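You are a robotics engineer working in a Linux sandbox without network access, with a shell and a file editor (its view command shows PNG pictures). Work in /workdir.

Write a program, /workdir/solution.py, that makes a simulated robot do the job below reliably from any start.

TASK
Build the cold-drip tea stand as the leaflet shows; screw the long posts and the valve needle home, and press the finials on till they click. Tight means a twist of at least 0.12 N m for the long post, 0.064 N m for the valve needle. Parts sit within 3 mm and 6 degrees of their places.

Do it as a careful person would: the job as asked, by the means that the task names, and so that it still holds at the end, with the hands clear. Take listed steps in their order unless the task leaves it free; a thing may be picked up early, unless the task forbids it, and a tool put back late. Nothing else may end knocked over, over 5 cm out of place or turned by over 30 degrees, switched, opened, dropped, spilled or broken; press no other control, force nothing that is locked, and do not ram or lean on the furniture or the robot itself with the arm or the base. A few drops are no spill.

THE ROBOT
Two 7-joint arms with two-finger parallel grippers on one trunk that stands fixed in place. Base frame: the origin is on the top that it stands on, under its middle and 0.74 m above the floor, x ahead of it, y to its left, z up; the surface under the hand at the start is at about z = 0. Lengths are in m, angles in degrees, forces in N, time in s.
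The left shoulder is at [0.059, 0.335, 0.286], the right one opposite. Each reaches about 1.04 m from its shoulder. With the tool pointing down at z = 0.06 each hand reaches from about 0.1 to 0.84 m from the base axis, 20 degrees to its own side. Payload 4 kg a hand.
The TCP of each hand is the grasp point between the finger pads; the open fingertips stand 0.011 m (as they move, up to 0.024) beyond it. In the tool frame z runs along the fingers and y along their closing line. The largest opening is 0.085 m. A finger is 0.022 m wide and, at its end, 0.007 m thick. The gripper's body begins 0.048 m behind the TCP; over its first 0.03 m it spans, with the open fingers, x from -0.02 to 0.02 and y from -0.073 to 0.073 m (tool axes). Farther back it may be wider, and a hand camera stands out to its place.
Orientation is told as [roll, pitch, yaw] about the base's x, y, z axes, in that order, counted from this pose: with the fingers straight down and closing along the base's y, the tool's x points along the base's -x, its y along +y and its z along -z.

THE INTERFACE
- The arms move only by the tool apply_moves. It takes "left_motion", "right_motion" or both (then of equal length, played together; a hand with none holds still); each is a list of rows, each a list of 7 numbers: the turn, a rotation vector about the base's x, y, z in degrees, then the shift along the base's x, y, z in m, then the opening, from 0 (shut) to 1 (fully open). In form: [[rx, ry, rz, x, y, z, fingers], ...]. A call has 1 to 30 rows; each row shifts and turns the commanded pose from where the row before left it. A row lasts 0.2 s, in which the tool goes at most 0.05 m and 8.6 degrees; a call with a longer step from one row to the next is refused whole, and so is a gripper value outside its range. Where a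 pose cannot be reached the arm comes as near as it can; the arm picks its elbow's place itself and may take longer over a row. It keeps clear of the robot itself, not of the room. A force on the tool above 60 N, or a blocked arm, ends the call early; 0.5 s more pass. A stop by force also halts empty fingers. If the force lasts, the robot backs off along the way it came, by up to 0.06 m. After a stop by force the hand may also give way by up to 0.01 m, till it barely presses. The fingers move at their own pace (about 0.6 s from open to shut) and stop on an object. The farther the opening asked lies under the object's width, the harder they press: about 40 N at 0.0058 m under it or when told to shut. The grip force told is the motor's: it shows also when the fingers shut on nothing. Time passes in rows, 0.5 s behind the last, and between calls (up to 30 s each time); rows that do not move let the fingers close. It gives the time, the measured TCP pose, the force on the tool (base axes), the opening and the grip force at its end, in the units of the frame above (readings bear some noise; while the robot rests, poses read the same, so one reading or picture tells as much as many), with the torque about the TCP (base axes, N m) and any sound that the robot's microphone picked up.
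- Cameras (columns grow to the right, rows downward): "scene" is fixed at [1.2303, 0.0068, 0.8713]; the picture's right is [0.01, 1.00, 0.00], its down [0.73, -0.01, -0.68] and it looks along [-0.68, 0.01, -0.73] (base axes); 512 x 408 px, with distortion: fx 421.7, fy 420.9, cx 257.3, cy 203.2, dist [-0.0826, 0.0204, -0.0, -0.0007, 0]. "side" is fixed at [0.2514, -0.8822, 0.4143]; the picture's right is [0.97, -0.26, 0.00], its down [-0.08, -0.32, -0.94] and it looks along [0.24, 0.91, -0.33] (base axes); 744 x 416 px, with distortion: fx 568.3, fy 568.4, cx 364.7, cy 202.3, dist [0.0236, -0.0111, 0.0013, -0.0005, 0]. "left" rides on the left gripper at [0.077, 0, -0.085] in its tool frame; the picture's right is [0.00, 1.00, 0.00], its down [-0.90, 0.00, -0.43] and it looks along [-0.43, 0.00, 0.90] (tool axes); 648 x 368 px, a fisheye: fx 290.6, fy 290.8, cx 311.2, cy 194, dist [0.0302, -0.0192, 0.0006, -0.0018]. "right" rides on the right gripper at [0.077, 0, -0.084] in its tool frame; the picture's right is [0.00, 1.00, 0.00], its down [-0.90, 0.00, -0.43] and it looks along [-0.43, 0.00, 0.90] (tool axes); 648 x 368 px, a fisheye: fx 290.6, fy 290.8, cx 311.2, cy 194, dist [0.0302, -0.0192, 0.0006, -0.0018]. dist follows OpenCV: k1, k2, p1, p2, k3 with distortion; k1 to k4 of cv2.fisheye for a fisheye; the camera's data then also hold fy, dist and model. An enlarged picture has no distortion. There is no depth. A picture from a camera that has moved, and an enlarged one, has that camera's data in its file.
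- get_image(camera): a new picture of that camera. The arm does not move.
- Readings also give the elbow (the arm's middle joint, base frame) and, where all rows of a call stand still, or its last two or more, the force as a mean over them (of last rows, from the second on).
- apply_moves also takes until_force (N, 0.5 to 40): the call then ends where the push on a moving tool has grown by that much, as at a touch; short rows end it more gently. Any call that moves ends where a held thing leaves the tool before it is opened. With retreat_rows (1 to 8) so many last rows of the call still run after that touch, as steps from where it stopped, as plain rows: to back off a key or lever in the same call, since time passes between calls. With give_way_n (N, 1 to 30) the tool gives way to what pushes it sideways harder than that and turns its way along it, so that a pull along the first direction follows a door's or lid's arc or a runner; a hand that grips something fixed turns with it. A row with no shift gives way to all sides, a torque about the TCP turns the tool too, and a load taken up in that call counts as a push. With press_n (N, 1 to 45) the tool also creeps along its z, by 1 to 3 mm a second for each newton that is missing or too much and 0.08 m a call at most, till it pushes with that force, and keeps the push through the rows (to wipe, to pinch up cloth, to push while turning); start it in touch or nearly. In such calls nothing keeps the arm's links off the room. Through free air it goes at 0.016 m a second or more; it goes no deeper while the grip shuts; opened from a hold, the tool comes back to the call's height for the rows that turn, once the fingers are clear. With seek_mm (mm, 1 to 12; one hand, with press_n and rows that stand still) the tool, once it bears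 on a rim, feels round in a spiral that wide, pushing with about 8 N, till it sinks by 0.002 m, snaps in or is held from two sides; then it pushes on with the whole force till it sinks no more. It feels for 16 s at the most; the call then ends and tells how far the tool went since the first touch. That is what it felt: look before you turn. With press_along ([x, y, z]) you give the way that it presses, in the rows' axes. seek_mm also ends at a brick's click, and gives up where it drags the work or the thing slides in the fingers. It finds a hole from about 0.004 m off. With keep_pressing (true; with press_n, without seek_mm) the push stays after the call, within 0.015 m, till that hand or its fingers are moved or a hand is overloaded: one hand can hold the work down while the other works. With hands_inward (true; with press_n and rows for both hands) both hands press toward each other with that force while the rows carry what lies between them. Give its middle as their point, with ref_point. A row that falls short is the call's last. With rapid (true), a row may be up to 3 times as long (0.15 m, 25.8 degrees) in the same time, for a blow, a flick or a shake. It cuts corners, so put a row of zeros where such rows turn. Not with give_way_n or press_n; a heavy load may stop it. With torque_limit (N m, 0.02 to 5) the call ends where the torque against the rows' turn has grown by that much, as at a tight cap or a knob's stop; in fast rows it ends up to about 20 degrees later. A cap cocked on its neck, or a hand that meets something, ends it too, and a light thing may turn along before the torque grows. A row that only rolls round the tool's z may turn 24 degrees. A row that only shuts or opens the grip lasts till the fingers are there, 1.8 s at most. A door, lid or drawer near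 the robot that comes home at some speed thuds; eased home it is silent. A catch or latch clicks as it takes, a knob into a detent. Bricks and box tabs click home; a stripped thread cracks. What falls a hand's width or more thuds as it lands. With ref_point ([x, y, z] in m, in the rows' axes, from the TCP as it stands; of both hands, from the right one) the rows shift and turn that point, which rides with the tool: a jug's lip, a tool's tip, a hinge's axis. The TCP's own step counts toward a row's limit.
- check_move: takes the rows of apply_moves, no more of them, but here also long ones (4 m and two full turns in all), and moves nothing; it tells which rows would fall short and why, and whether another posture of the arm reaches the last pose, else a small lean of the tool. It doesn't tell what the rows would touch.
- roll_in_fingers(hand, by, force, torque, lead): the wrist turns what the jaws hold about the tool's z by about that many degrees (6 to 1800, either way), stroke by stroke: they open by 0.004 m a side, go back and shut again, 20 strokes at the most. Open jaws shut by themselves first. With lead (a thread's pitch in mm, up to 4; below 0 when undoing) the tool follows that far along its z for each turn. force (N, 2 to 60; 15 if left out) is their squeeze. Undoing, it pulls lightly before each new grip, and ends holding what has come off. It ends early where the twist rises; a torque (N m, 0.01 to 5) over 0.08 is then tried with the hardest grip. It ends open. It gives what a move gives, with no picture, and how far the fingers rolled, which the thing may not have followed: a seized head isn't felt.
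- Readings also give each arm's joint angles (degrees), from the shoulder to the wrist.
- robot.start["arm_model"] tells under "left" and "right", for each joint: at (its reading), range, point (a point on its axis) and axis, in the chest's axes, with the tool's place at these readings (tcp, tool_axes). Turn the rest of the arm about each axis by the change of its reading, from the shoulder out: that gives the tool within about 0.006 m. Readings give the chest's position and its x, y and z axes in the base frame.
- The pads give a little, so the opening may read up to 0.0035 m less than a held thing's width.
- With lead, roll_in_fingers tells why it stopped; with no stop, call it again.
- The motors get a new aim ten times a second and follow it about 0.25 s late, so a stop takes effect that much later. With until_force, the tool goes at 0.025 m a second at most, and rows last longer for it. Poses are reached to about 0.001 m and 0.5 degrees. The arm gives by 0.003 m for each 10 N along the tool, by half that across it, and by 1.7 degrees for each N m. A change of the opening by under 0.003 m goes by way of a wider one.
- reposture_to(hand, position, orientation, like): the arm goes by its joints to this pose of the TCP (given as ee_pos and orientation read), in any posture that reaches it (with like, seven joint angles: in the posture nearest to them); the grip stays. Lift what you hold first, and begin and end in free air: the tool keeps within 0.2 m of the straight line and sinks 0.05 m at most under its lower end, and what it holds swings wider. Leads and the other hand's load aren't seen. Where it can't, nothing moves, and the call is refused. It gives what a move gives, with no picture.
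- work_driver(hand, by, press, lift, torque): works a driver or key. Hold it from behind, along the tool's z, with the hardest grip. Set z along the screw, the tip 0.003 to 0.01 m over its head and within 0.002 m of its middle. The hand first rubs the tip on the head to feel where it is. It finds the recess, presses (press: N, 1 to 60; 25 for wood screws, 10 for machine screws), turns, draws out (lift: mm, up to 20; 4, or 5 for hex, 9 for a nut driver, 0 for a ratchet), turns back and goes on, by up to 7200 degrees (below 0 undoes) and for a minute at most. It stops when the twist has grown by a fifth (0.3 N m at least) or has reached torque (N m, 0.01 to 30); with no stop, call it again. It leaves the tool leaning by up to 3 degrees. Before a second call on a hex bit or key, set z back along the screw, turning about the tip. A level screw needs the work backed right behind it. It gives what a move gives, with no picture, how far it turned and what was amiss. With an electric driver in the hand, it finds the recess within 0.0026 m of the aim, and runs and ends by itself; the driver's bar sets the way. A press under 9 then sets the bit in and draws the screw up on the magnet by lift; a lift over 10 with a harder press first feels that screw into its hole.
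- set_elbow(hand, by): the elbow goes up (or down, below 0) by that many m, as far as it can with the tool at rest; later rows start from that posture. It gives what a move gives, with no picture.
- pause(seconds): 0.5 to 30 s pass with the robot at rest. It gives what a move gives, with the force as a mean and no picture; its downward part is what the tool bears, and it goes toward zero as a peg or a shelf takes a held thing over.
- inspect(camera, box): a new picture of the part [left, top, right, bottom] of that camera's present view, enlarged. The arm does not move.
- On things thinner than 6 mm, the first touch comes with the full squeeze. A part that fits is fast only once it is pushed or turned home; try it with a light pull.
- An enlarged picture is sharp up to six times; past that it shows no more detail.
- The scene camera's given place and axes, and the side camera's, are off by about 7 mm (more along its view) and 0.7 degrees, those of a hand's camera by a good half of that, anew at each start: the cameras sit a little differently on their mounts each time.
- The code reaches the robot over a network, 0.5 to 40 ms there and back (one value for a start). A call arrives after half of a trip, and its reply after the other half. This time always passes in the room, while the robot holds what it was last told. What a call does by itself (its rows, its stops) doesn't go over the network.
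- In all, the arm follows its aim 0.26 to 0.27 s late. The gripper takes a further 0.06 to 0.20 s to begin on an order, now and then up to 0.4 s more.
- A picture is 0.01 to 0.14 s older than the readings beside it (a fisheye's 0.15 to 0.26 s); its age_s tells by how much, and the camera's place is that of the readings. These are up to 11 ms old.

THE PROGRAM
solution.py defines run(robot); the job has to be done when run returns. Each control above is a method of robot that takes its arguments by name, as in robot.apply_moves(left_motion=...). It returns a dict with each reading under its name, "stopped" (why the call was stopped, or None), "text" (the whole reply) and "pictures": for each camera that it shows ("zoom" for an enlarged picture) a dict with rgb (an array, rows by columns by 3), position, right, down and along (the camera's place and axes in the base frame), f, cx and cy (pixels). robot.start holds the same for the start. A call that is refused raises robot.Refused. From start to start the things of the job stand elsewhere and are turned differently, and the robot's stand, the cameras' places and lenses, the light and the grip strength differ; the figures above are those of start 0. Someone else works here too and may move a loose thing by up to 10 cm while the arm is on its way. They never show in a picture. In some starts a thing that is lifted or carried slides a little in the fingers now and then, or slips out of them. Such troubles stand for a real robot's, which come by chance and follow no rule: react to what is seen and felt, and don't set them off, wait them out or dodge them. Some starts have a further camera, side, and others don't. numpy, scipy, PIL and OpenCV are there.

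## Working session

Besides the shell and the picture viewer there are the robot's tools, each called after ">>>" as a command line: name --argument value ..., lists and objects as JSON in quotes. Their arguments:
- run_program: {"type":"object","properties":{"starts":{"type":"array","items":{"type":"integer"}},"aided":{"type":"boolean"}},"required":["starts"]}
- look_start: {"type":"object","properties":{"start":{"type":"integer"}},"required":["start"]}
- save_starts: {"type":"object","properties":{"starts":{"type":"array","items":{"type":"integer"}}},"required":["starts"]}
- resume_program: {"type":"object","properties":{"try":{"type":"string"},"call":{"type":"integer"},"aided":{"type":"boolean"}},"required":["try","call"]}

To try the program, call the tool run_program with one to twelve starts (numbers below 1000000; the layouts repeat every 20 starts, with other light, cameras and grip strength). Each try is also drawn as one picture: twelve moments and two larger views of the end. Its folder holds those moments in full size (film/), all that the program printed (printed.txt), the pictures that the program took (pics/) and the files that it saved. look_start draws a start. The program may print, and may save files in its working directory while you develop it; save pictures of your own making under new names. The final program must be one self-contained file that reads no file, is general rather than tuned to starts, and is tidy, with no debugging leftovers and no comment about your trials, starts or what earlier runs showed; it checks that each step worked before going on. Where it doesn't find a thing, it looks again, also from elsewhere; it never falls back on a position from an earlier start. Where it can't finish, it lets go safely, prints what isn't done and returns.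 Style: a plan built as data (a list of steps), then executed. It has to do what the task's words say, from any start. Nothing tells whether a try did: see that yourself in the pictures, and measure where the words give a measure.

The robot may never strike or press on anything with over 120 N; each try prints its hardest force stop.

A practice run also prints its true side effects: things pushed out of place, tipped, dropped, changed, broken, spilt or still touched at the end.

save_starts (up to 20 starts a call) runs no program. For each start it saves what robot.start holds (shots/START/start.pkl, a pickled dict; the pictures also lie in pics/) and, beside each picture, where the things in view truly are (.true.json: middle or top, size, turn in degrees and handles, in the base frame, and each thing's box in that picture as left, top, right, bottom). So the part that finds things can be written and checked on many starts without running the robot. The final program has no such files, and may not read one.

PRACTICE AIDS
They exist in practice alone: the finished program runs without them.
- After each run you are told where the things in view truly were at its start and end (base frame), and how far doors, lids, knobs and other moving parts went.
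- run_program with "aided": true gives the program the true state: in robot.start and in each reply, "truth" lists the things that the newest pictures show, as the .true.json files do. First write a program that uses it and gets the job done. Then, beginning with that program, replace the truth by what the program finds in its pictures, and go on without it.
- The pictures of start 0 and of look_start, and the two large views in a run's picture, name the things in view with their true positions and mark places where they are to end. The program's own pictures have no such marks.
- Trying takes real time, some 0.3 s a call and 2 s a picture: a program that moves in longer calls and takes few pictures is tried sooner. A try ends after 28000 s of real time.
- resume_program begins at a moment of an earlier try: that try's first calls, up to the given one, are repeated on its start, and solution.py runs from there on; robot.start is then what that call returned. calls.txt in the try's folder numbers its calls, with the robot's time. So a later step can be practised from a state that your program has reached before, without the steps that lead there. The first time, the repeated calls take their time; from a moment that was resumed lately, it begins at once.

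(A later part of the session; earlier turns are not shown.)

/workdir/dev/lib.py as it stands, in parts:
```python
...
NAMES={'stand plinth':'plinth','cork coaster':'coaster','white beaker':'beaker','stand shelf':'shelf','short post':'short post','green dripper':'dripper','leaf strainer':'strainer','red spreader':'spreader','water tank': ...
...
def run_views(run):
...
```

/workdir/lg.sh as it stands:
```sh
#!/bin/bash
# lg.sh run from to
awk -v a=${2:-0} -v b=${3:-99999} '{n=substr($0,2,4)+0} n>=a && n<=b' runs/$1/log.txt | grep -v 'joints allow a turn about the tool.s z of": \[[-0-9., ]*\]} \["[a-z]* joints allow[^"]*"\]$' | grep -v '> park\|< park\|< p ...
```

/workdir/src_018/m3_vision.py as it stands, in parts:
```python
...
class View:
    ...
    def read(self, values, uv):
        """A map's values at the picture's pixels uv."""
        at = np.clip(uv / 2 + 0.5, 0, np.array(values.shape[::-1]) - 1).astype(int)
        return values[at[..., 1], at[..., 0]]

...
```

```bash
cd /workdir && cat dev/lib.py dev/sv.py; W=200 ./lg.sh 018_start123 0 256 | grep "look" | awk '{print $2,$5,$6,$7,$8,$9}' | tr '\n' ';' | cut -c1-2500
```

```text
import pickle,glob,json,sys,os
for f in sorted(glob.glob('/workdir/src/m*.py')): exec(compile(open(f).read(),f,'exec'))
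np.set_printoptions(precision=4,suppress=True,linewidth=170)
def draw(view,items,scale=1):
    im=cv2.resize(view.image.astype(np.uint8)[:,:,::-1],None,fx=scale,fy=scale,interpolation=cv2.INTER_CUBIC).copy()
    for shape,place in items:
        uv=edges_in_view(view,shape,place).pixel
        for p in uv: cv2.circle(im,tuple(np.round(((p+.5)*scale-.5)*16).astype(int)),12,(255,0,255),-1,cv2.LINE_AA,4)
    return im
def grid(ims,cols,w,out):
    ims=[cv2.resize(i,(w,int(i.shape[0]*w/i.shape[1])),interpolation=cv2.INTER_AREA) for i in ims]
    h=max(i.shape[0] for i in ims)
    ims=[np.vstack([i,np.zeros((h-i.shape[0],w,3),np.uint8)]) for i in ims]
    while len(ims)%cols: ims.append(ims[0]*0)
    cv2.imwrite(out,np.vstack([np.hstack(ims[k:k+cols]) for k in range(0,len(ims),cols)]))
def survey(i):
    return pickle.load(open(sorted(glob.glob(f'/workdir/runs/01[12]_start{i}/survey.pkl'))[0],'rb'))
def ray(v,uv):
    d=np.r_[(np.array(uv)-v.centre)/v.focal,1]; return v.eye,unit(v.pose[:3,:3]@d)
def tri(obs):
    A=np.zeros((3,3));b=np.zeros(3)
    for v,uv in obs:
        o,d=ray(v,uv); M=np.eye(3)-np.outer(d,d); A+=M; b+=M@o
    return np.linalg.solve(A,b)
def onplane(v,uv,z):
    o,d=ray(v,uv); return o+d*(z-o[2])/d[2]
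NAMES={'stand plinth':'plinth','cork coaster':'coaster','white beaker':'beaker','stand shelf':'shelf','short post':'short post','green dripper':'dripper','leaf strainer':'strainer','red spreader':'spreader','water tank':'tank','tank lid':'lid','long post':'long post','brass finial':'finial'}
def truth(i):
    out={}
    for f in glob.glob(f'/workdir/shots/{i}/pics/*.true.json'):
        for t in json.load(open(f))['things']: out[(t['name'],tuple(t['centre']))]=dict(t,kind=NAMES[t['name']])
    return list(out.values())
def views_of(i,cams=None):
    cams=cams or {h:Camera() for h in HANDS}; out=[]
    for z in survey(i)['views'][:12]:
        T=z['tool'][z['hand']] if isinstance(z['tool'],dict) else z['tool']
        v=View(z,cams[z['hand']],T,0.085); v.hand=z['hand']; v.tag=z['tag']; out.append(v)
    for h in HANDS: cams[h].mat_colour=mat_colour([v for v in out if v.hand==h and v.tag=='survey'])
    return cams,out
def calibrated(i):
    M=pickle.load(open('/workdir/dev/mounts.pkl','rb'))[i]
    return views_of(i,{h:Camera(M[h]) for h in HANDS})
PAL={"mat":(90,60,30),"table":(60,90,90),"floor":(0,50,50),"white":(255,255,255),"black":(0,0,0),"steel":(140,140,140),"glass":(255,220,0),"wood":(120,190,240),"glossy wood":(220,200,255),"shaded wood":(40,100,180),"dark wood":(160,0,160),"brass":(0,255,255),"green":(0,200,0),"leaves":(120,255,160),"red":(0,0,255),"orange":(0,140,255)}
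def classmap(v):
    return sum(v.colours[k][...,None]/255*np.array(c) for k,c in PAL.items()).clip(0,255).astype(np.uint8)
def run_views(run):
    out={}; f=open(f'/workdir/runs/{run}/views.pkl','rb')
    while True:
        try: d=pickle.load(f)
        except EOFError: break
        out[d['n']]=d
    g=sorted(glob.glob(f'/workdir/runs/{run}/pics/*_zoom.png'),key=lambda f:int(os.path.basename(f).split('_')[0]))
    if len(g)!=len(out): print('pics',len(g),'views',len(out))
    for d,f in zip(list(out.values())[::-1],g[::-1]): d['file']=f
    return out
def load_view(run,d):
    rgb=cv2.imread(d['file'])[:,:,::-1]; G=d['given']
    v=View(dict(rgb=rgb,f=d['f'],cx=d['c'][0],cy=d['c'][1],right=G[:3,0],down=G[:3,1],along=G[:3,2],position=G[:3,3]),Camera(d['mount'],d['mat']),d['tool'],d['width']); v.d=d; v.n=d['n']
    return v
# sv.py run n1 n2 ... : views with what the program believed
exec(open('/workdir/dev/lib.py').read())
run=sys.argv[1]; V=run_views(run); ims=[]
for n in sys.argv[2:]:
    v=load_view(run,V[int(n)]); d=v.d
    items=[(SHAPES[k],p) for k,p in d['things'] if k in GRIPS and not os.environ.get('RAW')]
    if d['load'] and not os.environ.get('RAW'): items.append((SHAPES[d['load']],d['tool']@d['held']))
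    im=draw(v,items); cv2.putText(im,n,(5,20),0,.7,(0,255,255),2); ims.append(im)
c=int(os.environ.get('C',3)); grid(ims,c,min(648,1800//c),'/workdir/pics/sv.png')
7 left [200. 180. 0.] r1000;10 left [460. 180. 0.] r1000;13 left [720. 180. 0.] r1000;18 right [ 200. -180. 0.];21 right [ 460. -180. 0.];24 right [ 720. -180. 0.];30 left [404. 31. 0.] r140;33 left [404. 31. 0.] r140;36 left [404. 31. 0.] r140;42 right [404. 28. 0.] r140;45 right [404. 28. 0.] r140;48 right [404. 28. 0.] r140;51 right [819. 284. 25.] r77;54 right [819. 284. 25.] r77;57 right [819. 284. 25.] r77;64 left [582. 353. 25.] r74;67 left [582. 353. 25.] r74;70 left [582. 353. 25.] r74;74 left [160. -77. 44.] r85;77 left [160. -77. 44.] r85;80 left [160. -77. 44.] r85;83 left [ 274. -169. 20.];86 left [ 274. -169. 20.];89 left [ 274. -169. 20.];92 left [513. -15. 20.] r54;95 left [513. -15. 20.] r54;99 left [513. -15. 20.] r54;102 left [771. 353. 8.] r69;105 left [771. 353. 8.] r69;108 left [771. 353. 8.] r69;111 left [200. 120. 0.] r1000;114 left [460. 120. 0.] r1000;117 left [720. 120. 0.] r1000;122 right [ 200. -120. 0.];125 right [ 460. -120. 0.];128 right [ 720. -120. 0.];131 right [819. 283. 25.] r77;135 right [819. 283. 25.] r77;138 right [819. 283. 25.] r77;141 right [770. 352. 8.] r69;144 right [770. 352. 8.] r69;147 right [770. 352. 8.] r69;150 right [ 200. -260. 0.];153 right [ 460. -260. 0.];156 right [ 720. -260. 0.];162 left [200. 260. 0.] r1000;165 left [460. 260. 0.] r1000;168 left [720. 260. 0.] r1000;171 left [484. -79. 42.] r82;174 left [484. -79. 42.] r82;177 left [484. -79. 42.] r82;180 left [819. 284. 25.] r77;183 left [819. 284. 25.] r77;187 left [819. 284. 25.] r77;190 left [584. 353. 25.] r74;193 left [584. 353. 25.] r74;196 left [584. 353. 25.] r74;199 left [515. -12. 20.] r54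;202 left [515. -12. 20.] r54;206 left [515. -12. 20.] r54;209 left [825. 106. 38.] r87;212 left [825. 106. 38.] r87;215 left [825. 106. 38.] r87;218 left [771. 226. 55.] r86;221 left [771. 226. 55.] r86;224 left [771. 226. 55.] r86;227 left [770. 352. 8.] r69;231 left [770. 352. 8.] r69;234 left [770. 352. 8.] r69;238 left [404. 27. 0.] r140;241 left [404. 27. 0.] r140;244 left [404. 27. 0.] r140;249 right [404. 28. 0.] r140;252 right [404. 28. 0.] r140;255 right [404. 28. 0.] r140;
```

```bash
cd /workdir && RAW=1 C=3 python3 dev/sv.py 018_start123 13 10 24 171 174 180
```

```text
(no output)
```

View /workdir/pics/sv.png

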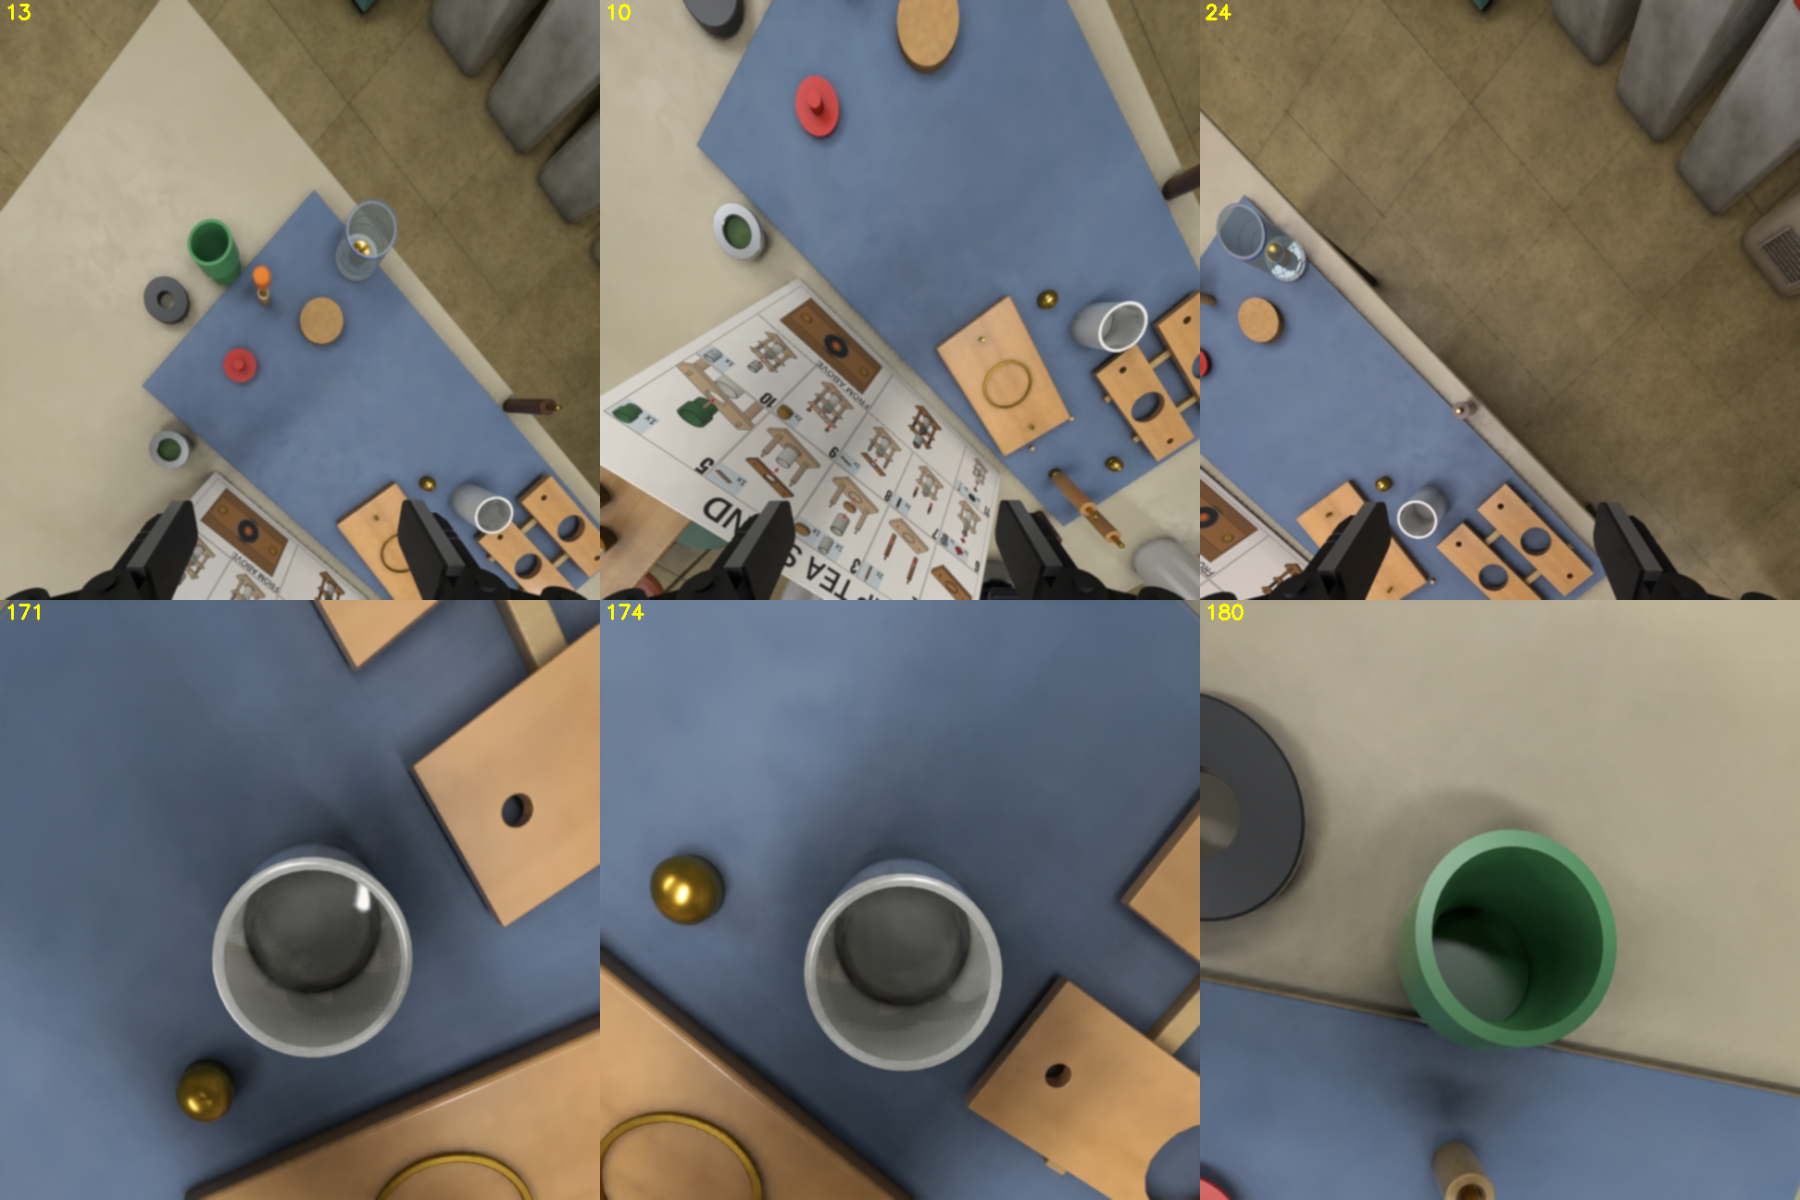

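```bash
cd /workdir && cat runs/018_start139/printed.txt; W=210 ./lg.sh 018_start139 640 720 | grep -v " fit \|repos" | head -80
```

```text
[233] beaker: it slipped out of the fingers
[491] short post: it slipped out of the fingers
[684] finial: the fingers met something
[709] finial: the fingers met something
[734] finial: the fingers met something
[760] finial: the fingers met something
[786] finial: the fingers met something
[811] finial: the fingers met something
[836] finial: the fingers met something
n(Logged(robot))
         ~~~~^^^^^^^^^^^^^^^
  File "solution.py", line 2257, in run
    if not builder.carry_out(step):
           ~~~~~~~~~~~~~~~~~^^^^^^
  File "solution.py", line 2389, in carry_out
    ok = _carry_out(s, step)
  File "solution.py", line 2327, in g
    try: r = f(*a, **kw)
             ~^^^^^^^^^^
  File "solution.py", line 1980, in carry_out
    print(f"{step.part}: {trouble}")
    ~~~~~^^^^^^^^^^^^^^^^^^^^^^^^^^^
  File "solution.py", line 2405, in <lambda>
    print = lambda *a, **kw: builtins.print(*a, **kw) if "file" in kw else say(*a)
                                                                           ~~~^^^^
  File "solution.py", line 2276, in say
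    if STATE["said"] > int(CFG.get("TROUBLES", 99)): raise RuntimeError("enough trouble")
                                                     ^^^^^^^^^^^^^^^^^^^^^^^^^^^^^^^^^^^^
RuntimeError: enough trouble

clock 1480 calls 836 cpu 238 mem 184
[ 640 1193.8] apply L n7 d[ 0. 0. -32.] {'until_force': 4.0} -> [330.4 -64.3 45.4] [ -0.1 -20.1 90.1] w22.1 g27 F[-0.5 0.3 0. ] Tz0.03 
[ 641 1195.4] apply L n11 d[ 0. 0. -20.] {'until_force': 3} -> [330.3 -64.4 39.3] [ -0.1 -20. 90.1] w22.1 g27 F[0.6 0. 0.4] Tz-0.03 STOP  5 (left hand)
[ 642 1196.3] apply L n2 d[ 0.2 0.9 -0. ] -> [330.3 -64.4 39.2] [ -0.1 -20.1 90.1] w34.0 g0 F[-0.6 -0.7 -0.5] Tz-0.03 
[ 643 1198.5] apply L n8 d[ 0. 0. 65.1] -> [329.9 -63. 105.6] [ -0.1 -20. 90.1] w34.0 g0 F[0.5 0.1 0.1] Tz-0.01 
[ 643 1198.5] < set_down = None
[ 643 1198.5] > study finial(330.2,-64.0,20.8 z=(-0.000,1.000,0.000) h107.6)s0.86
[ 645 1200.5] apply L n7 d[-16.7 45.1 30.2] -> [313.4 -18.5 135.6] [ -0.1 0.2 115.2] w34.0 g0 F[-0.7 -0.1 0.2] Tz0.00 
[ 646 1200.5] look left [330. -54. 21.] r54 dist201 f1117
[ 648 1202.6] apply L n7 d[-20.9 -22. 0.2] -> [292.6 -40.2 134.1] [ 0.3 -0.4 160.1] w34.0 g0 F[ 0.8 -0.1 0. ] Tz-0.02 
[ 649 1202.6] look left [330. -54. 21.] r54 dist200 f1098
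[ 651 1205.2] apply L n10 d[ 11.9 -44.6 1.7] -> [304.2 -86.2 136.4] [ -0.2 -0.1 -129.9] w34.0 g0 F[ 0. -0.7 -0.7] Tz-0.02 
[ 652 1205.2] look left [330. -54. 21.] r54 dist202 f1109
[ 652 1205.2] < study = None
[ 652 1205.2] found finial(330.9,-64.8,20.9 z=(-0.076,0.997,-0.011) h-77.4)s0.80 tilt91
[ 652 1205.2] truth brass finial [ 0.8 -1. 0.2] yaw 1.0 tilt 90 z [0.007, 0.034]
[ 652 1205.2] < choose_grasp [finial(330.9,-64.8,20.9 z=(-0.076,0.997,-0.011) h-77.4)s0.80] list7 list24 0.022 = None
[ 652 1205.2] < choose_grasp [finial(330.9,-64.8,20.9 z=(-0.076,0.997,-0.011) h-77.4)s0.80] list15 list192 0.040 = [right,finial(330.9,-64.8,20.9 z=(-0.076,0.997,-0.011) h-77.4)s0.80,Grasp(t60 o40 held(-13.4,0.
[ 652 1205.2] > pick right finial(330.9,-64.8,20.9 z=(-0.076,0.997,-0.011) h-77.4)s0.80 Grasp(t60 o40 held(-13.4,0.0,28.5 z=(0.866,0.000,-0.500) h180.0))
[ 654 1217.9] apply L n19 d[167.5 540.6 255.5] -> [472.3 454.6 392.7] [ 0. 0.3 -162.9] w34.0 g0 F[ 0. 0. -0.6] Tz-0.01 
[ 657 1225.7] apply R n23 d[-145.9 413.7 -286.1] -> [328.7 -36.9 104.6] [ -0.3 -30.8 -85.6] w40.1 g0 F[ 0.7 -1.3 -0.4] Tz-0.04 
[ 658 1225.7] look right [330. -55. 21.] r34 dist178 f1484
[ 658 1225.7] < confirm right finial(330.9,-64.8,20.9 z=(-0.076,0.997,-0.011) h-77.4)s0.80 = True
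[ 658 1225.7] truth brass finial [-0.2 0.3 0.1] yaw 1.0 tilt 90 z [0.007, 0.034]
[ 659 1229.2] apply R n14 d[ 1.4 -3.3 -65.9] {'until_force': 4.0} -> [330.7 -41.1 37.5] [ 0.4 -30.3 -86. ] w40.1 g0 F[ 0.6 -0.1 -0.1] Tz0.01 
[ 660 1230.5] apply R n2 d[0. 0. 0.] -> [330.7 -41.2 37.5] [ 0.3 -30.3 -86. ] w21.5 g27 F[0.1 0. 1. ] Tz0.01 
[ 661 1232.7] apply R n8 d[ 0. 0. 65.] -> [330.7 -42.6 103.1] [ 0.4 -30.3 -86. ] w21.5 g27 F[-0.3 -0.7 0. ] Tz-0.01 
[ 661 1232.7] > set_down right list192
[ 663 1239.1] apply R n22 d[222.5 -46.6 -28.2] -> [554.6 -88.2 75.6] [ 0.1 60.1 -60. ] w21.5 g27 F[-0.6 0.3 0. ] Tz0.00 
[ 664 1239.1] look right [525. -40. 40.] r110 dist175 f440
[ 664 1239.1] held (-12.8,0.5,27.2 z=(0.866,0.000,-0.500) h179.6)
[ 664 1239.1] truth brass finial [-0.5 0. 0.2] yaw 105.0 tilt 3 z [0.05, 0.072]
[ 664 1239.1] < hover right list192 0.040 = [(525.0,-40.0,10.0 h-60.0),view664] cpu1.3
[ 665 1241.4] apply R n8 d[-21.5 33.1 -0.9] {'until_force': 4.0} -> [531.1 -56.1 73.6] [ 0.1 60.1 -60. ] w21.5 g26 F[ 0.9 0.2 -0.3] Tz0.02 
[ 666 1243.3] apply R n7 d[ 0. 0. -32.] {'until_force': 4.0} -> [531.5 -55.8 42.1] [ 0. 60.1 -60.1] w21.5 g27 F[ 0.2 -0.5 -0.9] Tz-0.02 
[ 667 1245.2] apply R n11 d[ 0. 0. -20.] {'until_force': np.float64(3.3)} -> [531.4 -55.9 35.1] [ 0.1 60.1 -60. ] w21.5 g27 F[0.5 0.5 1.1] Tz0.01 STOP  6 (right hand)
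[ 668 1246.7] apply R n2 d[-1.7 -0.8 0. ] -> [528.9 -57.4 35. ] [ 0.1 60.1 -60. ] w33.6 g0 F[-0.5 0.4 -0.5] Tz0.01 
[ 669 1248.8] apply R n8 d[ 0. 0. 65.1] -> [530.4 -56.8 99.8] [ 0.1 60.1 -60. ] w33.6 g0 F[0.6 0. 0.7] Tz-0.04 
[ 669 1248.8] < set_down = None cpu1.4
[ 669 1248.8] > study finial(523.3,-40.8,10.0 h-60.0)s0.80
[ 671 1251.2] apply R n9 d[ 12.9 -18.6 95. ] -> [542.1 -75.6 196. ] [ 0.1 0.1 -60. ] w33.6 g0 F[-0.5 0.2 0.5] Tz0.00 
[ 672 1251.2] look right [523. -41. 20.] r54 dist268 f1392
[ 674 1253.3] apply R n7 d[19.8 24.5 -1.2] -> [560.8 -51. 194.3] [ -0.1 0. -15. ] w33.6 g0 F[ 0.9 -0.7 -0.6] Tz0.01 
[ 675 1253.3] look right [523. -41. 20.] r54 dist266 f1393
[ 677 1260.0] apply R n30 d[-27. 43.8 79.9] -> [535.1 -5.2 274.9] [ -0.2 0. 111.4] w33.6 g0 F[0.2 0.2 0.4] Tz-0.04 
[ 678 1261.6] apply R n5 d[-3.6 5.8 10.7] -> [531.3 0.9 285.8] [ 0. -0.1 79.8] w33.6 g0 F[-0.2 0.1 0.5] Tz0.01 
[ 679 1261.6] look right [523. -41. 20.] r54 dist357 f1347
[ 679 1261.6] < study = None
[ 679 1261.6] found finial(520.9,-41.3,10.0 h0.0)s0.88 tilt0
[ 679 1261.6] truth brass finial [ 0.1 -0.7 0.1] yaw 105.0 tilt 0 z [0.01, 0.03]
[ 679 1261.6] < choose_grasp [finial(520.9,-41.3,10.0 h0.0)s0.88] list7 list24 0.022 = [right,finial(520.9,-41.3,10.0 h0.0)s0.88,Grasp(t-10 o40 held(2.7,0.0,29.4 z=(-0.174,0.000,-0.985) h180.0))] cpu2.0
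[ 679 1261.6] > pick right finial(520.9,-41.3,10.0 h0.0)s0.88 Grasp(t-10 o40 held(2.7,0.0,29.4 z=(-0.174,0.000,-0.985) h180.0))
[ 681 1267.8] apply R n15 d[ -10.1 -44.6 -181.3] -> [523.1 -42.1 104.5] [-0.2 -9.8 97.2] w40.3 g0 F[-1.5 -0.1 0.1] Tz0.00 
[ 682 1267.8] look right [521. -41. 20.] r34 dist184 f1508
[ 682 1267.8] < confirm right finial(520.9,-41.3,10.0 h0.0)s0.88 = True
[ 682 1267.8] truth brass finial [-0.7 -0.2 0.1] yaw 105.0 tilt 0 z [0.01, 0.03]
[ 683 1270.2] apply R n14 d[ -1.1 -2.1 -65. ] {'until_force': 4.0} -> [521. -47.3 76.9] [-0.1 -9.8 96.7] w40.3 g0 F[ 0.6 0.6 -0.2] Tz-0.02 STOP  8 (right hand)
[ 684 1271.5] apply R n4 d[ 0. 0. 27.7] -> [521.3 -46.9 104.6] [ 0. -9.8 96.6] w40.8 g0 F[ 0.4 0.1 -0.4] Tz0.02 
[ 684 1271.5] SAY finial: the fingers met something
[ 684 1271.5] > fetch job(st0 m0 t0)
[ 684 1271.5] > study finial(521.7,-41.8,10.0 h0.0)s0.88
[ 686 1275.7] apply R n15 d[ -4.2 44.8 180.3] -> [516.5 -1.5 285.7] [ 0. -0.4 96.7] w40.8 g0 F[-0.6 -0.4 0.2] Tz0.01 
[ 687 1275.7] look right [522. -42. 20.] r54 dist357 f1348
[ 689 1278.4] apply R n10 d[-33.7 -31. -0.8] -> [482.9 -31.9 285.2] [ 0.1 0. 166.8] w40.8 g0 F[ 0.3 -0.6 0. ] Tz-0.03 
[ 690 1278.4] look right [522. -42. 20.] r54 dist356 f1356
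[ 692 1281.1] apply R n10 d[ 16.8 -43.3 -90.3] -> [499.7 -76.3 193.8] [ -0.2 0. -123.4] w40.8 g0 F[-0.2 -0.7 0.1] Tz0.01 
[ 693 1281.1] look right [522. -42. 20.] r54 dist266 f1387
[ 693 1281.1] < study = None
[ 693 1281.1] found finial(521.1,-41.6,10.0 h-0.0)s0.90 tilt0
[ 693 1281.1] truth brass finial [-0.1 -0.4 0.1] yaw 105.0 tilt 0 z [0.01, 0.03]
[ 693 1281.1] < choose_grasp [finial(521.1,-41.6,10.0 h-0.0)s0.90] list7 list24 0.022 = [right,finial(521.1,-41.6,10.0 h-0.0)s0.90,Grasp(t-10 o40 held(2.7,0.0,29.4 z=(-0.174,0.000,-0.985) h180.0))] cpu2.1
[ 693 1281.1] > pick right finial(521.1,-41.6,10.0 h-0.0)s0.90 Grasp(t-10 o40 held(2.7,0.0,29.4 z=(-0.174,0.000,-0.985) h180.0))
[ 695 1287.3] apply R n15 d[ 23.8 34.3 -89.3] -> [522.9 -42.2 104.3] [ 0.3 -9.6 169.8] w40.8 g0 F[-0.3 0.2 0.4] Tz0.02 
[ 696 1287.3] look right [521. -42. 20.] r34 dist185 f1509
[ 696 1287.3] < confirm right finial(521.1,-41.6,10.0 h-0.0)s0.90 = False
[ 696 1287.3] truth brass finial [-0.1 -0.4 0.1] yaw 105.0 tilt 0 z [0.01, 0.03]
[ 696 1287.3] > study finial(521.1,-41.6,10.0 h-0.0)s0.90
[ 698 1290.7] apply R n13 d[-41.2 7.7 180.6] -> [484. -32.9 286.7] [ -0.1 -0.5 169.7] w40.8 g0 F[-0.5 -0.3 0.3] Tz-0.01 
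[ 699 1290.7] look right [521. -42. 20.] r54 dist357 f1352
[ 701 1293.4] apply R n10 d[ 17. -43.3 -91.8] -> [500.1 -78. 193.2] [ 0.1 0.2 -119.9] w40.8 g0 F[-0.2 0.6 0. ] Tz-0.01 
[ 702 1293.4] look right [521. -42. 20.] r54 dist265 f1384
```

```bash
cd /workdir && cat runs/018_start127/printed.txt; W=230 ./lg.sh 018_start127 44 110 | grep -v " fit \|repos" | head -70
```

```text
[53] plinth: the fingers did not close on it
[91] plinth: it is not to be seen
[150] plinth: it is not to be seen
[210] plinth: it is not to be seen
[269] plinth: it is not to be seen
[328] plinth: it is not to be seen
[388] plinth: it is not to be seen
[388] Not done: plinth, long post, long post, coaster, beaker, shelf, dripper, strainer, spreader, short post, short post, shelf, finial, finial, tank, needle, lid
clock 472 calls 390 cpu 76 mem 169
[ 45 64.9] apply R n13 d[ 21.9 -51.5 19.5] -> [641.8 -46.4 220. ] [ 10.4 10.9 -106. ] w85.4 g0 F[-0.1 -0.7 0.2] Tz0.02 
[ 46 64.9] look right [703. 19. 10.] r140 dist313 f612
[ 46 64.9] < calibrate . [view40,view43,view46] (693.3,18.6,10.0 h40.9) = (702.1,19.1,10.0 h40.9)
[ 46 64.9] mount [-6.77 1.78 7.57] [ 0.26 -0.16 0. ]
[ 46 64.9] truth stand plinth [-0.1 -0.1 0.5] yaw 41.0 tilt 0 z [0.01, 0.037]
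[ 46 64.9] < calibrate_on right plinth(703.3,18.6,10.0 h40.9)s1.00 [[0.400,-90],[0.290,0],[0.310,90]] = True
[ 46 64.9] > take_stock list6
[ 46 64.9] < take_stock = None cpu15.5
[ 46 64.9] plinth(702.1,19.1,10.0 h40.9)s1.00 tilt0
[ 46 64.9] long post(251.8,-80.9,10.0 h0.6)s0.69 tilt0
[ 46 64.9] long post(202.4,-130.4,10.0 h-0.2)s0.61 tilt0
[ 46 64.9] coaster(584.7,-159.5,10.2 z=(0.234,-0.243,0.941) h2.0)s0.62 tilt20
[ 46 64.9] beaker(421.7,86.0,10.0 h1.2)s0.51 tilt0
[ 46 64.9] shelf(434.9,-244.4,20.0 h45.0)s0.54 tilt0
[ 46 64.9] dripper(626.1,402.1,-0.0 h0.4)s0.69 tilt0
[ 46 64.9] strainer(751.5,364.2,-0.0 h-0.1)s0.61 tilt0
[ 46 64.9] spreader(593.3,236.5,10.0 h-0.0)s0.75 tilt0
[ 46 64.9] short post(583.7,66.6,10.0 h-0.7)s0.64 tilt0
[ 46 64.9] short post(377.0,-44.8,10.0 h0.1)s0.57 tilt0
[ 46 64.9] shelf(373.9,-180.8,20.0 h45.2)s0.54 tilt0
[ 46 64.9] finial(122.2,-173.1,0.0 h0.0)s0.59 tilt0
[ 46 64.9] finial(110.5,-108.8,-0.0 h-0.1)s0.45 tilt0
[ 46 64.9] tank(670.2,196.1,10.0 h0.5)s0.56 tilt0
[ 46 64.9] needle(771.2,225.5,10.1 z=(0.014,-0.019,1.000) h0.0)s0.51 tilt1
[ 46 64.9] lid(830.2,255.4,6.4 z=(0.203,0.194,0.960) h-1.1)s0.74 tilt16
[ 46 64.9] < get_bearings = None cpu25.3
[ 46 64.9] > lay_plinth 
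[ 46 64.9] < choose_grasp [plinth(702.1,19.1,10.0 h40.9)s1.00] [15,-15] [[1.033,(540.0,-25.0,10.0 h165.0)],[1.033,(540.0,-25.0,10.0 h-15.0)],[1.336,(525.0,-25.0,10.0 h120.0)],[1.336,(525.0,-25.0,10.0 h-60.0)]] 0.040 = [right,plint
[ 46 64.9] > pick right plinth(702.1,19.1,10.0 h40.9)s1.00 Grasp(t15 o85 held(-13.3,0.0,33.5 z=(0.259,0.000,-0.966) h180.0))
[ 48 91.0] apply R n7 d[ 62.5 69. -109.2] -> [702.3 22.2 109.3] [ 0.2 14.9 -121.6] w85.4 g0 F[-0.1 0.2 -0.4] Tz-0.01 
[ 49 91.0] look right [702. 19. 24.] r133 dist188 f414
[ 49 91.0] < confirm right plinth(702.1,19.1,10.0 h40.9)s1.00 = True
[ 49 91.0] truth stand plinth [1. 1. 0.3] yaw 41.0 tilt 0 z [0.01, 0.037]
[ 50 94.5] apply R n14 d[ 0.8 -0.7 -63.3] {'until_force': 4.0} -> [704.9 22.4 47.1] [ 0.2 14.9 -121.6] w85.4 g0 F[-0.1 -0.1 0.2] Tz0.00 
[ 51 96.5] apply R n2 d[0. 0. 0.] -> [705.4 22.3 51.9] [ 0.1 15.2 -121.5] w0.0 g28 F[-0.7 -1.6 7.1] Tz-0.01 
[ 52 97.4] apply R n2 d[2.3 0.8 5.9] -> [707. 22.5 52.7] [ 0.2 15.1 -121.4] w84.9 g0 F[ 0. 0.2 -0.6] Tz-0.02 
[ 53 99.4] apply R n7 d[ 0. 0. 58.3] -> [707. 22.6 111.6] [ 0.3 15.1 -121.4] w84.9 g0 F[-0.8 0.1 0.5] Tz-0.01 
[ 53 99.4] < lay_plinth TROUBLE the fingers did not close on it
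[ 53 99.4] SAY plinth: the fingers did not close on it
[ 53 99.4] > lay_plinth 
[ 53 99.4] > study plinth(701.0,18.0,10.2 h40.8)s1.00
[ 55 100.6] apply R n3 d[-51.9 -52.5 14.2] -> [655.3 -29.5 125.3] [ 7.2 13.3 -120.7] w84.9 g0 F[-0.4 -0.8 -0.3] Tz0.02 
[ 56 100.6] look right [701. 18. 24.] r153 dist196 f356
[ 58 103.3] apply R n10 d[44.3 1.8 11.2] -> [699.2 -27.6 135.4] [ 14.9 -2.6 -51.6] w84.9 g0 F[ 0.6 0.7 -0.6] Tz-0.02 
[ 59 103.3] look right [701. 18. 24.] r153 dist195 f355
[ 61 104.8] apply R n4 d[ 9.2 10.1 4.5] -> [708.1 -17.9 140.5] [ 13.1 -7.5 -32.2] w84.9 g0 F[-0.5 0.4 -0.5] Tz-0.01 
[ 62 104.8] look right [701. 18. 24.] r153 dist197 f358
[ 62 104.8] < study = None cpu1.7
[ 62 104.8] found plinth(701.0,18.0,10.2 h40.8)s0.00 tilt0
[ 62 104.8] truth stand plinth [1. 1. 0.3] yaw 41.0 tilt 0 z [0.01, 0.037]
[ 62 104.8] > take_stock 
[ 64 112.5] apply R n26 d[-485. -92.3 214.2] -> [ 223.3 -109.9 354.9] [ 11.2 -9.8 178.9] w84.9 g0 F[-0.9 0.2 -0.1] Tz0.01 
[ 65 112.5] look right [ 200. -180. 0.] r1000 dist441 f324
[ 67 114.6] apply R n7 d[196.7 -70.1 5.1] -> [ 419.3 -180.9 360.2] [ 0.1 0. 179.8] w84.9 g0 F[ 0.1 -0.1 0.2] Tz0.03 
[ 68 114.6] look right [ 460. -180. 0.] r1000 dist440 f324
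[ 70 116.5] apply R n6 d[171.3 -20.2 -22.5] -> [ 592.1 -199. 338.4] [ -3.6 14.3 179.9] w84.9 g0 F[ 0.1 -0.3 -1. ] Tz0.01 
[ 71 116.5] look right [ 720. -180. 0.] r1000 dist440 f324
[ 73 119.0] apply R n9 d[-120.1 -255.7 53.5] -> [ 470.4 -456.7 391.1] [ -0.1 0.1 162.9] w84.9 g0 F[ 0.7 0.2 -0.2] Tz-0.02 
[ 75 123.2] apply L n18 d[-311.7 -274. -31.7] -> [160.7 180.2 360.2] [ 0.1 0.2 -180. ] w85.6 g0 F[-0.4 0.2 0.5] Tz0.02 
[ 76 123.2] look left [200. 180. 0.] r1000 dist446 f324
[ 78 125.5] apply L n8 d[259.3 -0.2 -0.2] -> [420.4 180.7 360.5] [ -0.4 -0.3 179.9] w85.6 g0 F[-0.5 0.5 0.4] Tz0.03 
[ 79 125.5] look left [460. 180. 0.] r1000 dist447 f324
[ 81 127.4] apply L n6 d[170.2 20.3 -22.8] -> [590.4 200.6 337.7] [ 3.5 14.5 -179.7] w85.6 g0 F[-0.1 0.2 -0.4] Tz0.01 
[ 82 127.4] look left [720. 180. 0.] r1000 dist446 f324
[ 82 127.4] < take_stock = None cpu2.2
[ 82 127.4] plinth(704.7,17.8,10.0 h41.0)s0.48 tilt0
[ 82 127.4] long post(251.8,-80.9,10.0 h0.6)s0.69 tilt0
[ 82 127.4] long post(202.4,-130.4,10.0 h-0.2)s0.61 tilt0
[ 82 127.4] coaster(584.7,-159.5,10.2 z=(0.234,-0.243,0.941) h2.0)s0.62 tilt20
[ 82 127.4] beaker(421.7,86.0,10.0 h1.2)s0.51 tilt0
```

```bash
cd /workdir && cat > dev/t32.py <<'E'
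# t32.py run... : moves of loose things over time according to the truth in the views
exec(open('/workdir/dev/lib.py').read())
for run in sys.argv[1:]:
    print('==',run); V=run_views(run); last={}
    for n,d in V.items():
        T=d['truth']; T=T['things'] if isinstance(T,dict) else T
        for t in T:
            k=t['name']; c=np.array(t['centre'])
            L=last.setdefault(k,[])
            near=[j for j,(p,m) in enumerate(L) if np.linalg.norm(p-c)<0.004]
            if near: L[near[0]]=(c,n)
            else:
                if c[2]<0.065 and n>50 and (NAMES[k]!=d['load']): print(n,k,c,'tilt',t['tilt'],'earlier',[(p.round(3).tolist(),m) for p,m in L if p[2]<0.065][-3:])
                L.append((c,n))
E
python3 dev/t32.py runs 2>/dev/null; python3 dev/t32.py 018_start123 018_start139 018_start124 018_start125 018_start129 018_start130 018_start133 018_start135 | cut -c1-220
```

```text
== runs
== 018_start123
209 water tank [0.764 0.09  0.048] tilt 0 earlier [([0.82, 0.105, 0.048], 206)]
212 water tank [0.741 0.084 0.048] tilt 0 earlier [([0.82, 0.105, 0.048], 206), ([0.764, 0.09, 0.048], 209)]
== 018_start139
208 cork coaster [ 0.542 -0.055  0.016] tilt 0 earlier [([0.846, 0.141, 0.016], 194), ([0.529, -0.02, 0.056], 200)]
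222 cork coaster [0.484 0.054 0.032] tilt 0 earlier [([0.529, -0.02, 0.056], 200), ([0.542, -0.055, 0.016], 208), ([0.483, 0.054, 0.053], 214)]
236 white beaker [ 0.566 -0.146  0.042] tilt 0 earlier [([0.567, -0.14, 0.042], 228)]
384 leaf strainer [ 0.316 -0.079  0.032] tilt 76 earlier [([0.748, 0.388, 0.022], 367)]
410 leaf strainer [ 0.315 -0.07   0.033] tilt 0 earlier [([0.748, 0.388, 0.022], 367), ([0.316, -0.079, 0.032], 396)]
477 short post [ 0.317 -0.012  0.021] tilt 90 earlier [([0.268, -0.129, 0.054], 446), ([0.122, -0.062, 0.011], 463), ([0.305, 0.025, 0.062], 469)]
495 short post [ 0.311 -0.042  0.021] tilt 90 earlier [([0.122, -0.062, 0.011], 463), ([0.305, 0.025, 0.062], 469), ([0.317, -0.012, 0.021], 486)]
544 short post [ 0.347 -0.008  0.054] tilt 0 earlier [([0.305, 0.025, 0.062], 469), ([0.317, -0.012, 0.021], 486), ([0.311, -0.042, 0.021], 527)]
596 brass finial [0.329 0.007 0.021] tilt 90 earlier [([0.342, 0.057, 0.02], 596), ([0.17, -0.215, 0.01], 582), ([0.341, 0.042, 0.059], 588)]
646 brass finial [ 0.331 -0.056  0.021] tilt 90 earlier [([0.341, 0.042, 0.059], 588), ([0.329, 0.007, 0.021], 632), ([0.33, -0.018, 0.061], 638)]
672 brass finial [ 0.521 -0.042  0.02 ] tilt 0 earlier [([0.33, -0.018, 0.061], 638), ([0.331, -0.056, 0.021], 658), ([0.546, -0.073, 0.061], 664)]
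682 water tank [ 0.569 -0.062  0.05 ] tilt 8 earlier [([0.639, 0.015, 0.048], 679)]
687 water tank [ 0.566 -0.056  0.048] tilt 0 earlier [([0.639, 0.015, 0.048], 679), ([0.569, -0.062, 0.05], 682)]
772 water tank [ 0.558 -0.059  0.051] tilt 11 earlier [([0.639, 0.015, 0.048], 679), ([0.569, -0.062, 0.05], 682), ([0.565, -0.054, 0.048], 769)]
798 water tank [ 0.547 -0.05   0.053] tilt 27 earlier [([0.569, -0.062, 0.05], 682), ([0.565, -0.055, 0.048], 795), ([0.558, -0.059, 0.051], 772)]
823 water tank [ 0.554 -0.051  0.052] tilt 20 earlier [([0.567, -0.058, 0.048], 820), ([0.558, -0.059, 0.051], 772), ([0.547, -0.05, 0.053], 798)]
== 018_start124
194 cork coaster [0.506 0.127 0.032] tilt 1 earlier [([0.716, 0.256, 0.016], 180), ([0.504, 0.128, 0.053], 186)]
259 leaf strainer [0.62  0.002 0.033] tilt 0 earlier [([0.663, 0.053, 0.033], 251)]
356 short post [ 0.421 -0.025  0.021] tilt 90 earlier [([0.149, -0.207, 0.011], 342), ([0.581, -0.178, 0.044], 324), ([0.381, -0.026, 0.06], 348)]
381 short post [ 0.42  -0.011  0.054] tilt 0 earlier [([0.581, -0.178, 0.044], 324), ([0.381, -0.026, 0.06], 348), ([0.421, -0.025, 0.021], 367)]
432 brass finial [ 0.137 -0.086  0.011] tilt 90 earlier [([0.171, -0.051, 0.01], 424), ([0.142, -0.103, 0.01], 424)]
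432 brass finial [ 0.139 -0.108  0.01 ] tilt 0 earlier [([0.171, -0.051, 0.01], 424), ([0.142, -0.103, 0.01], 424), ([0.137, -0.086, 0.011], 432)]
479 brass finial [ 0.392 -0.009  0.021] tilt 90 earlier [([0.137, -0.086, 0.011], 465), ([0.139, -0.108, 0.01], 471), ([0.371, 0.023, 0.061], 471)]
504 brass finial [ 0.481 -0.01   0.02 ] tilt 0 earlier [([0.371, 0.023, 0.061], 471), ([0.392, -0.009, 0.021], 490), ([0.507, -0.038, 0.059], 496)]
569 water tank [0.772 0.098 0.048] tilt 0 earlier [([0.807, 0.151, 0.048], 561)]
== 018_start125
198 cork coaster [0.486 0.052 0.032] tilt 0 earlier [([0.687, 0.049, 0.016], 184), ([0.484, 0.049, 0.053], 190)]
204 white beaker [ 0.555 -0.106  0.042] tilt 0 earlier [([0.617, -0.093, 0.042], 198)]
211 white beaker [ 0.521 -0.113  0.042] tilt 0 earlier [([0.617, -0.093, 0.042], 198), ([0.555, -0.106, 0.042], 204)]
381 stand shelf [ 0.445 -0.246  0.025] tilt 0 earlier [([0.377, -0.184, 0.025], 267), ([0.44, -0.245, 0.025], 375)]
522 water tank [0.616 0.178 0.048] tilt 0 earlier [([0.621, 0.178, 0.048], 516)]
== 018_start129
199 cork coaster [0.689 0.019 0.016] tilt 0 earlier [([0.775, 0.029, 0.016], 185), ([0.692, 0.057, 0.057], 191)]
207 cork coaster [0.676 0.028 0.016] tilt 0 earlier [([0.775, 0.029, 0.016], 185), ([0.692, 0.057, 0.057], 191), ([0.689, 0.019, 0.016], 199)]
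253 cork coaster [0.485 0.053 0.032] tilt 0 earlier [([0.689, 0.019, 0.016], 199), ([0.676, 0.028, 0.016], 239), ([0.483, 0.054, 0.053], 245)]
390 short post [0.329 0.035 0.021] tilt 90 earlier [([0.244, -0.292, 0.011], 376), ([0.378, -0.025, 0.054], 345), ([0.302, 0.007, 0.062], 382)]
417 short post [ 0.511 -0.056  0.054] tilt 0 earlier [([0.378, -0.025, 0.054], 345), ([0.302, 0.007, 0.062], 382), ([0.329, 0.035, 0.021], 400)]
== 018_start130
234 cork coaster [ 0.509 -0.084  0.016] tilt 0 earlier [([0.74, 0.11, 0.016], 220), ([0.471, -0.075, 0.059], 226)]
248 cork coaster [0.484 0.051 0.033] tilt 1 earlier [([0.471, -0.075, 0.059], 226), ([0.509, -0.084, 0.016], 234), ([0.485, 0.055, 0.052], 240)]
381 short post [ 0.303 -0.01   0.021] tilt 90 earlier [([0.129, -0.197, 0.011], 367), ([0.477, 0.177, 0.054], 348), ([0.271, -0.038, 0.063], 373)]
411 short post [ 0.494 -0.085  0.054] tilt 0 earlier [([0.477, 0.177, 0.054], 348), ([0.271, -0.038, 0.063], 373), ([0.303, -0.01, 0.021], 391)]
== 018_start133
188 cork coaster [0.486 0.052 0.032] tilt 0 earlier [([0.663, -0.05, 0.016], 174), ([0.485, 0.051, 0.052], 180)]
277 red spreader [0.577 0.381 0.012] tilt 0 earlier [([0.574, 0.334, 0.016], 270)]
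293 red spreader [0.576 0.385 0.012] tilt 0 earlier [([0.574, 0.334, 0.016], 270), ([0.577, 0.381, 0.012], 286)]
== 018_start135
201 cork coaster [0.552 0.046 0.016] tilt 0 earlier [([0.682, -0.016, 0.014], 187), ([0.547, 0.089, 0.055], 193)]
215 cork coaster [0.433 0.029 0.032] tilt 0 earlier [([0.547, 0.089, 0.055], 193), ([0.552, 0.046, 0.016], 201), ([0.435, 0.031, 0.051], 207)]
409 brass finial [0.521 0.08  0.021] tilt 90 earlier [([0.398, -0.113, 0.02], 409), ([0.416, -0.372, 0.01], 395), ([0.538, 0.043, 0.061], 401)]
434 brass finial [0.538 0.02  0.021] tilt 90 earlier [([0.538, 0.043, 0.061], 401), ([0.521, 0.08, 0.021], 420), ([0.53, 0.058, 0.061], 426)]
484 brass finial [0.526 0.11  0.02 ] tilt 0 earlier [([0.538, 0.02, 0.021], 446), ([0.525, 0.083, 0.061], 452), ([0.545, 0.077, 0.062], 476)]
```

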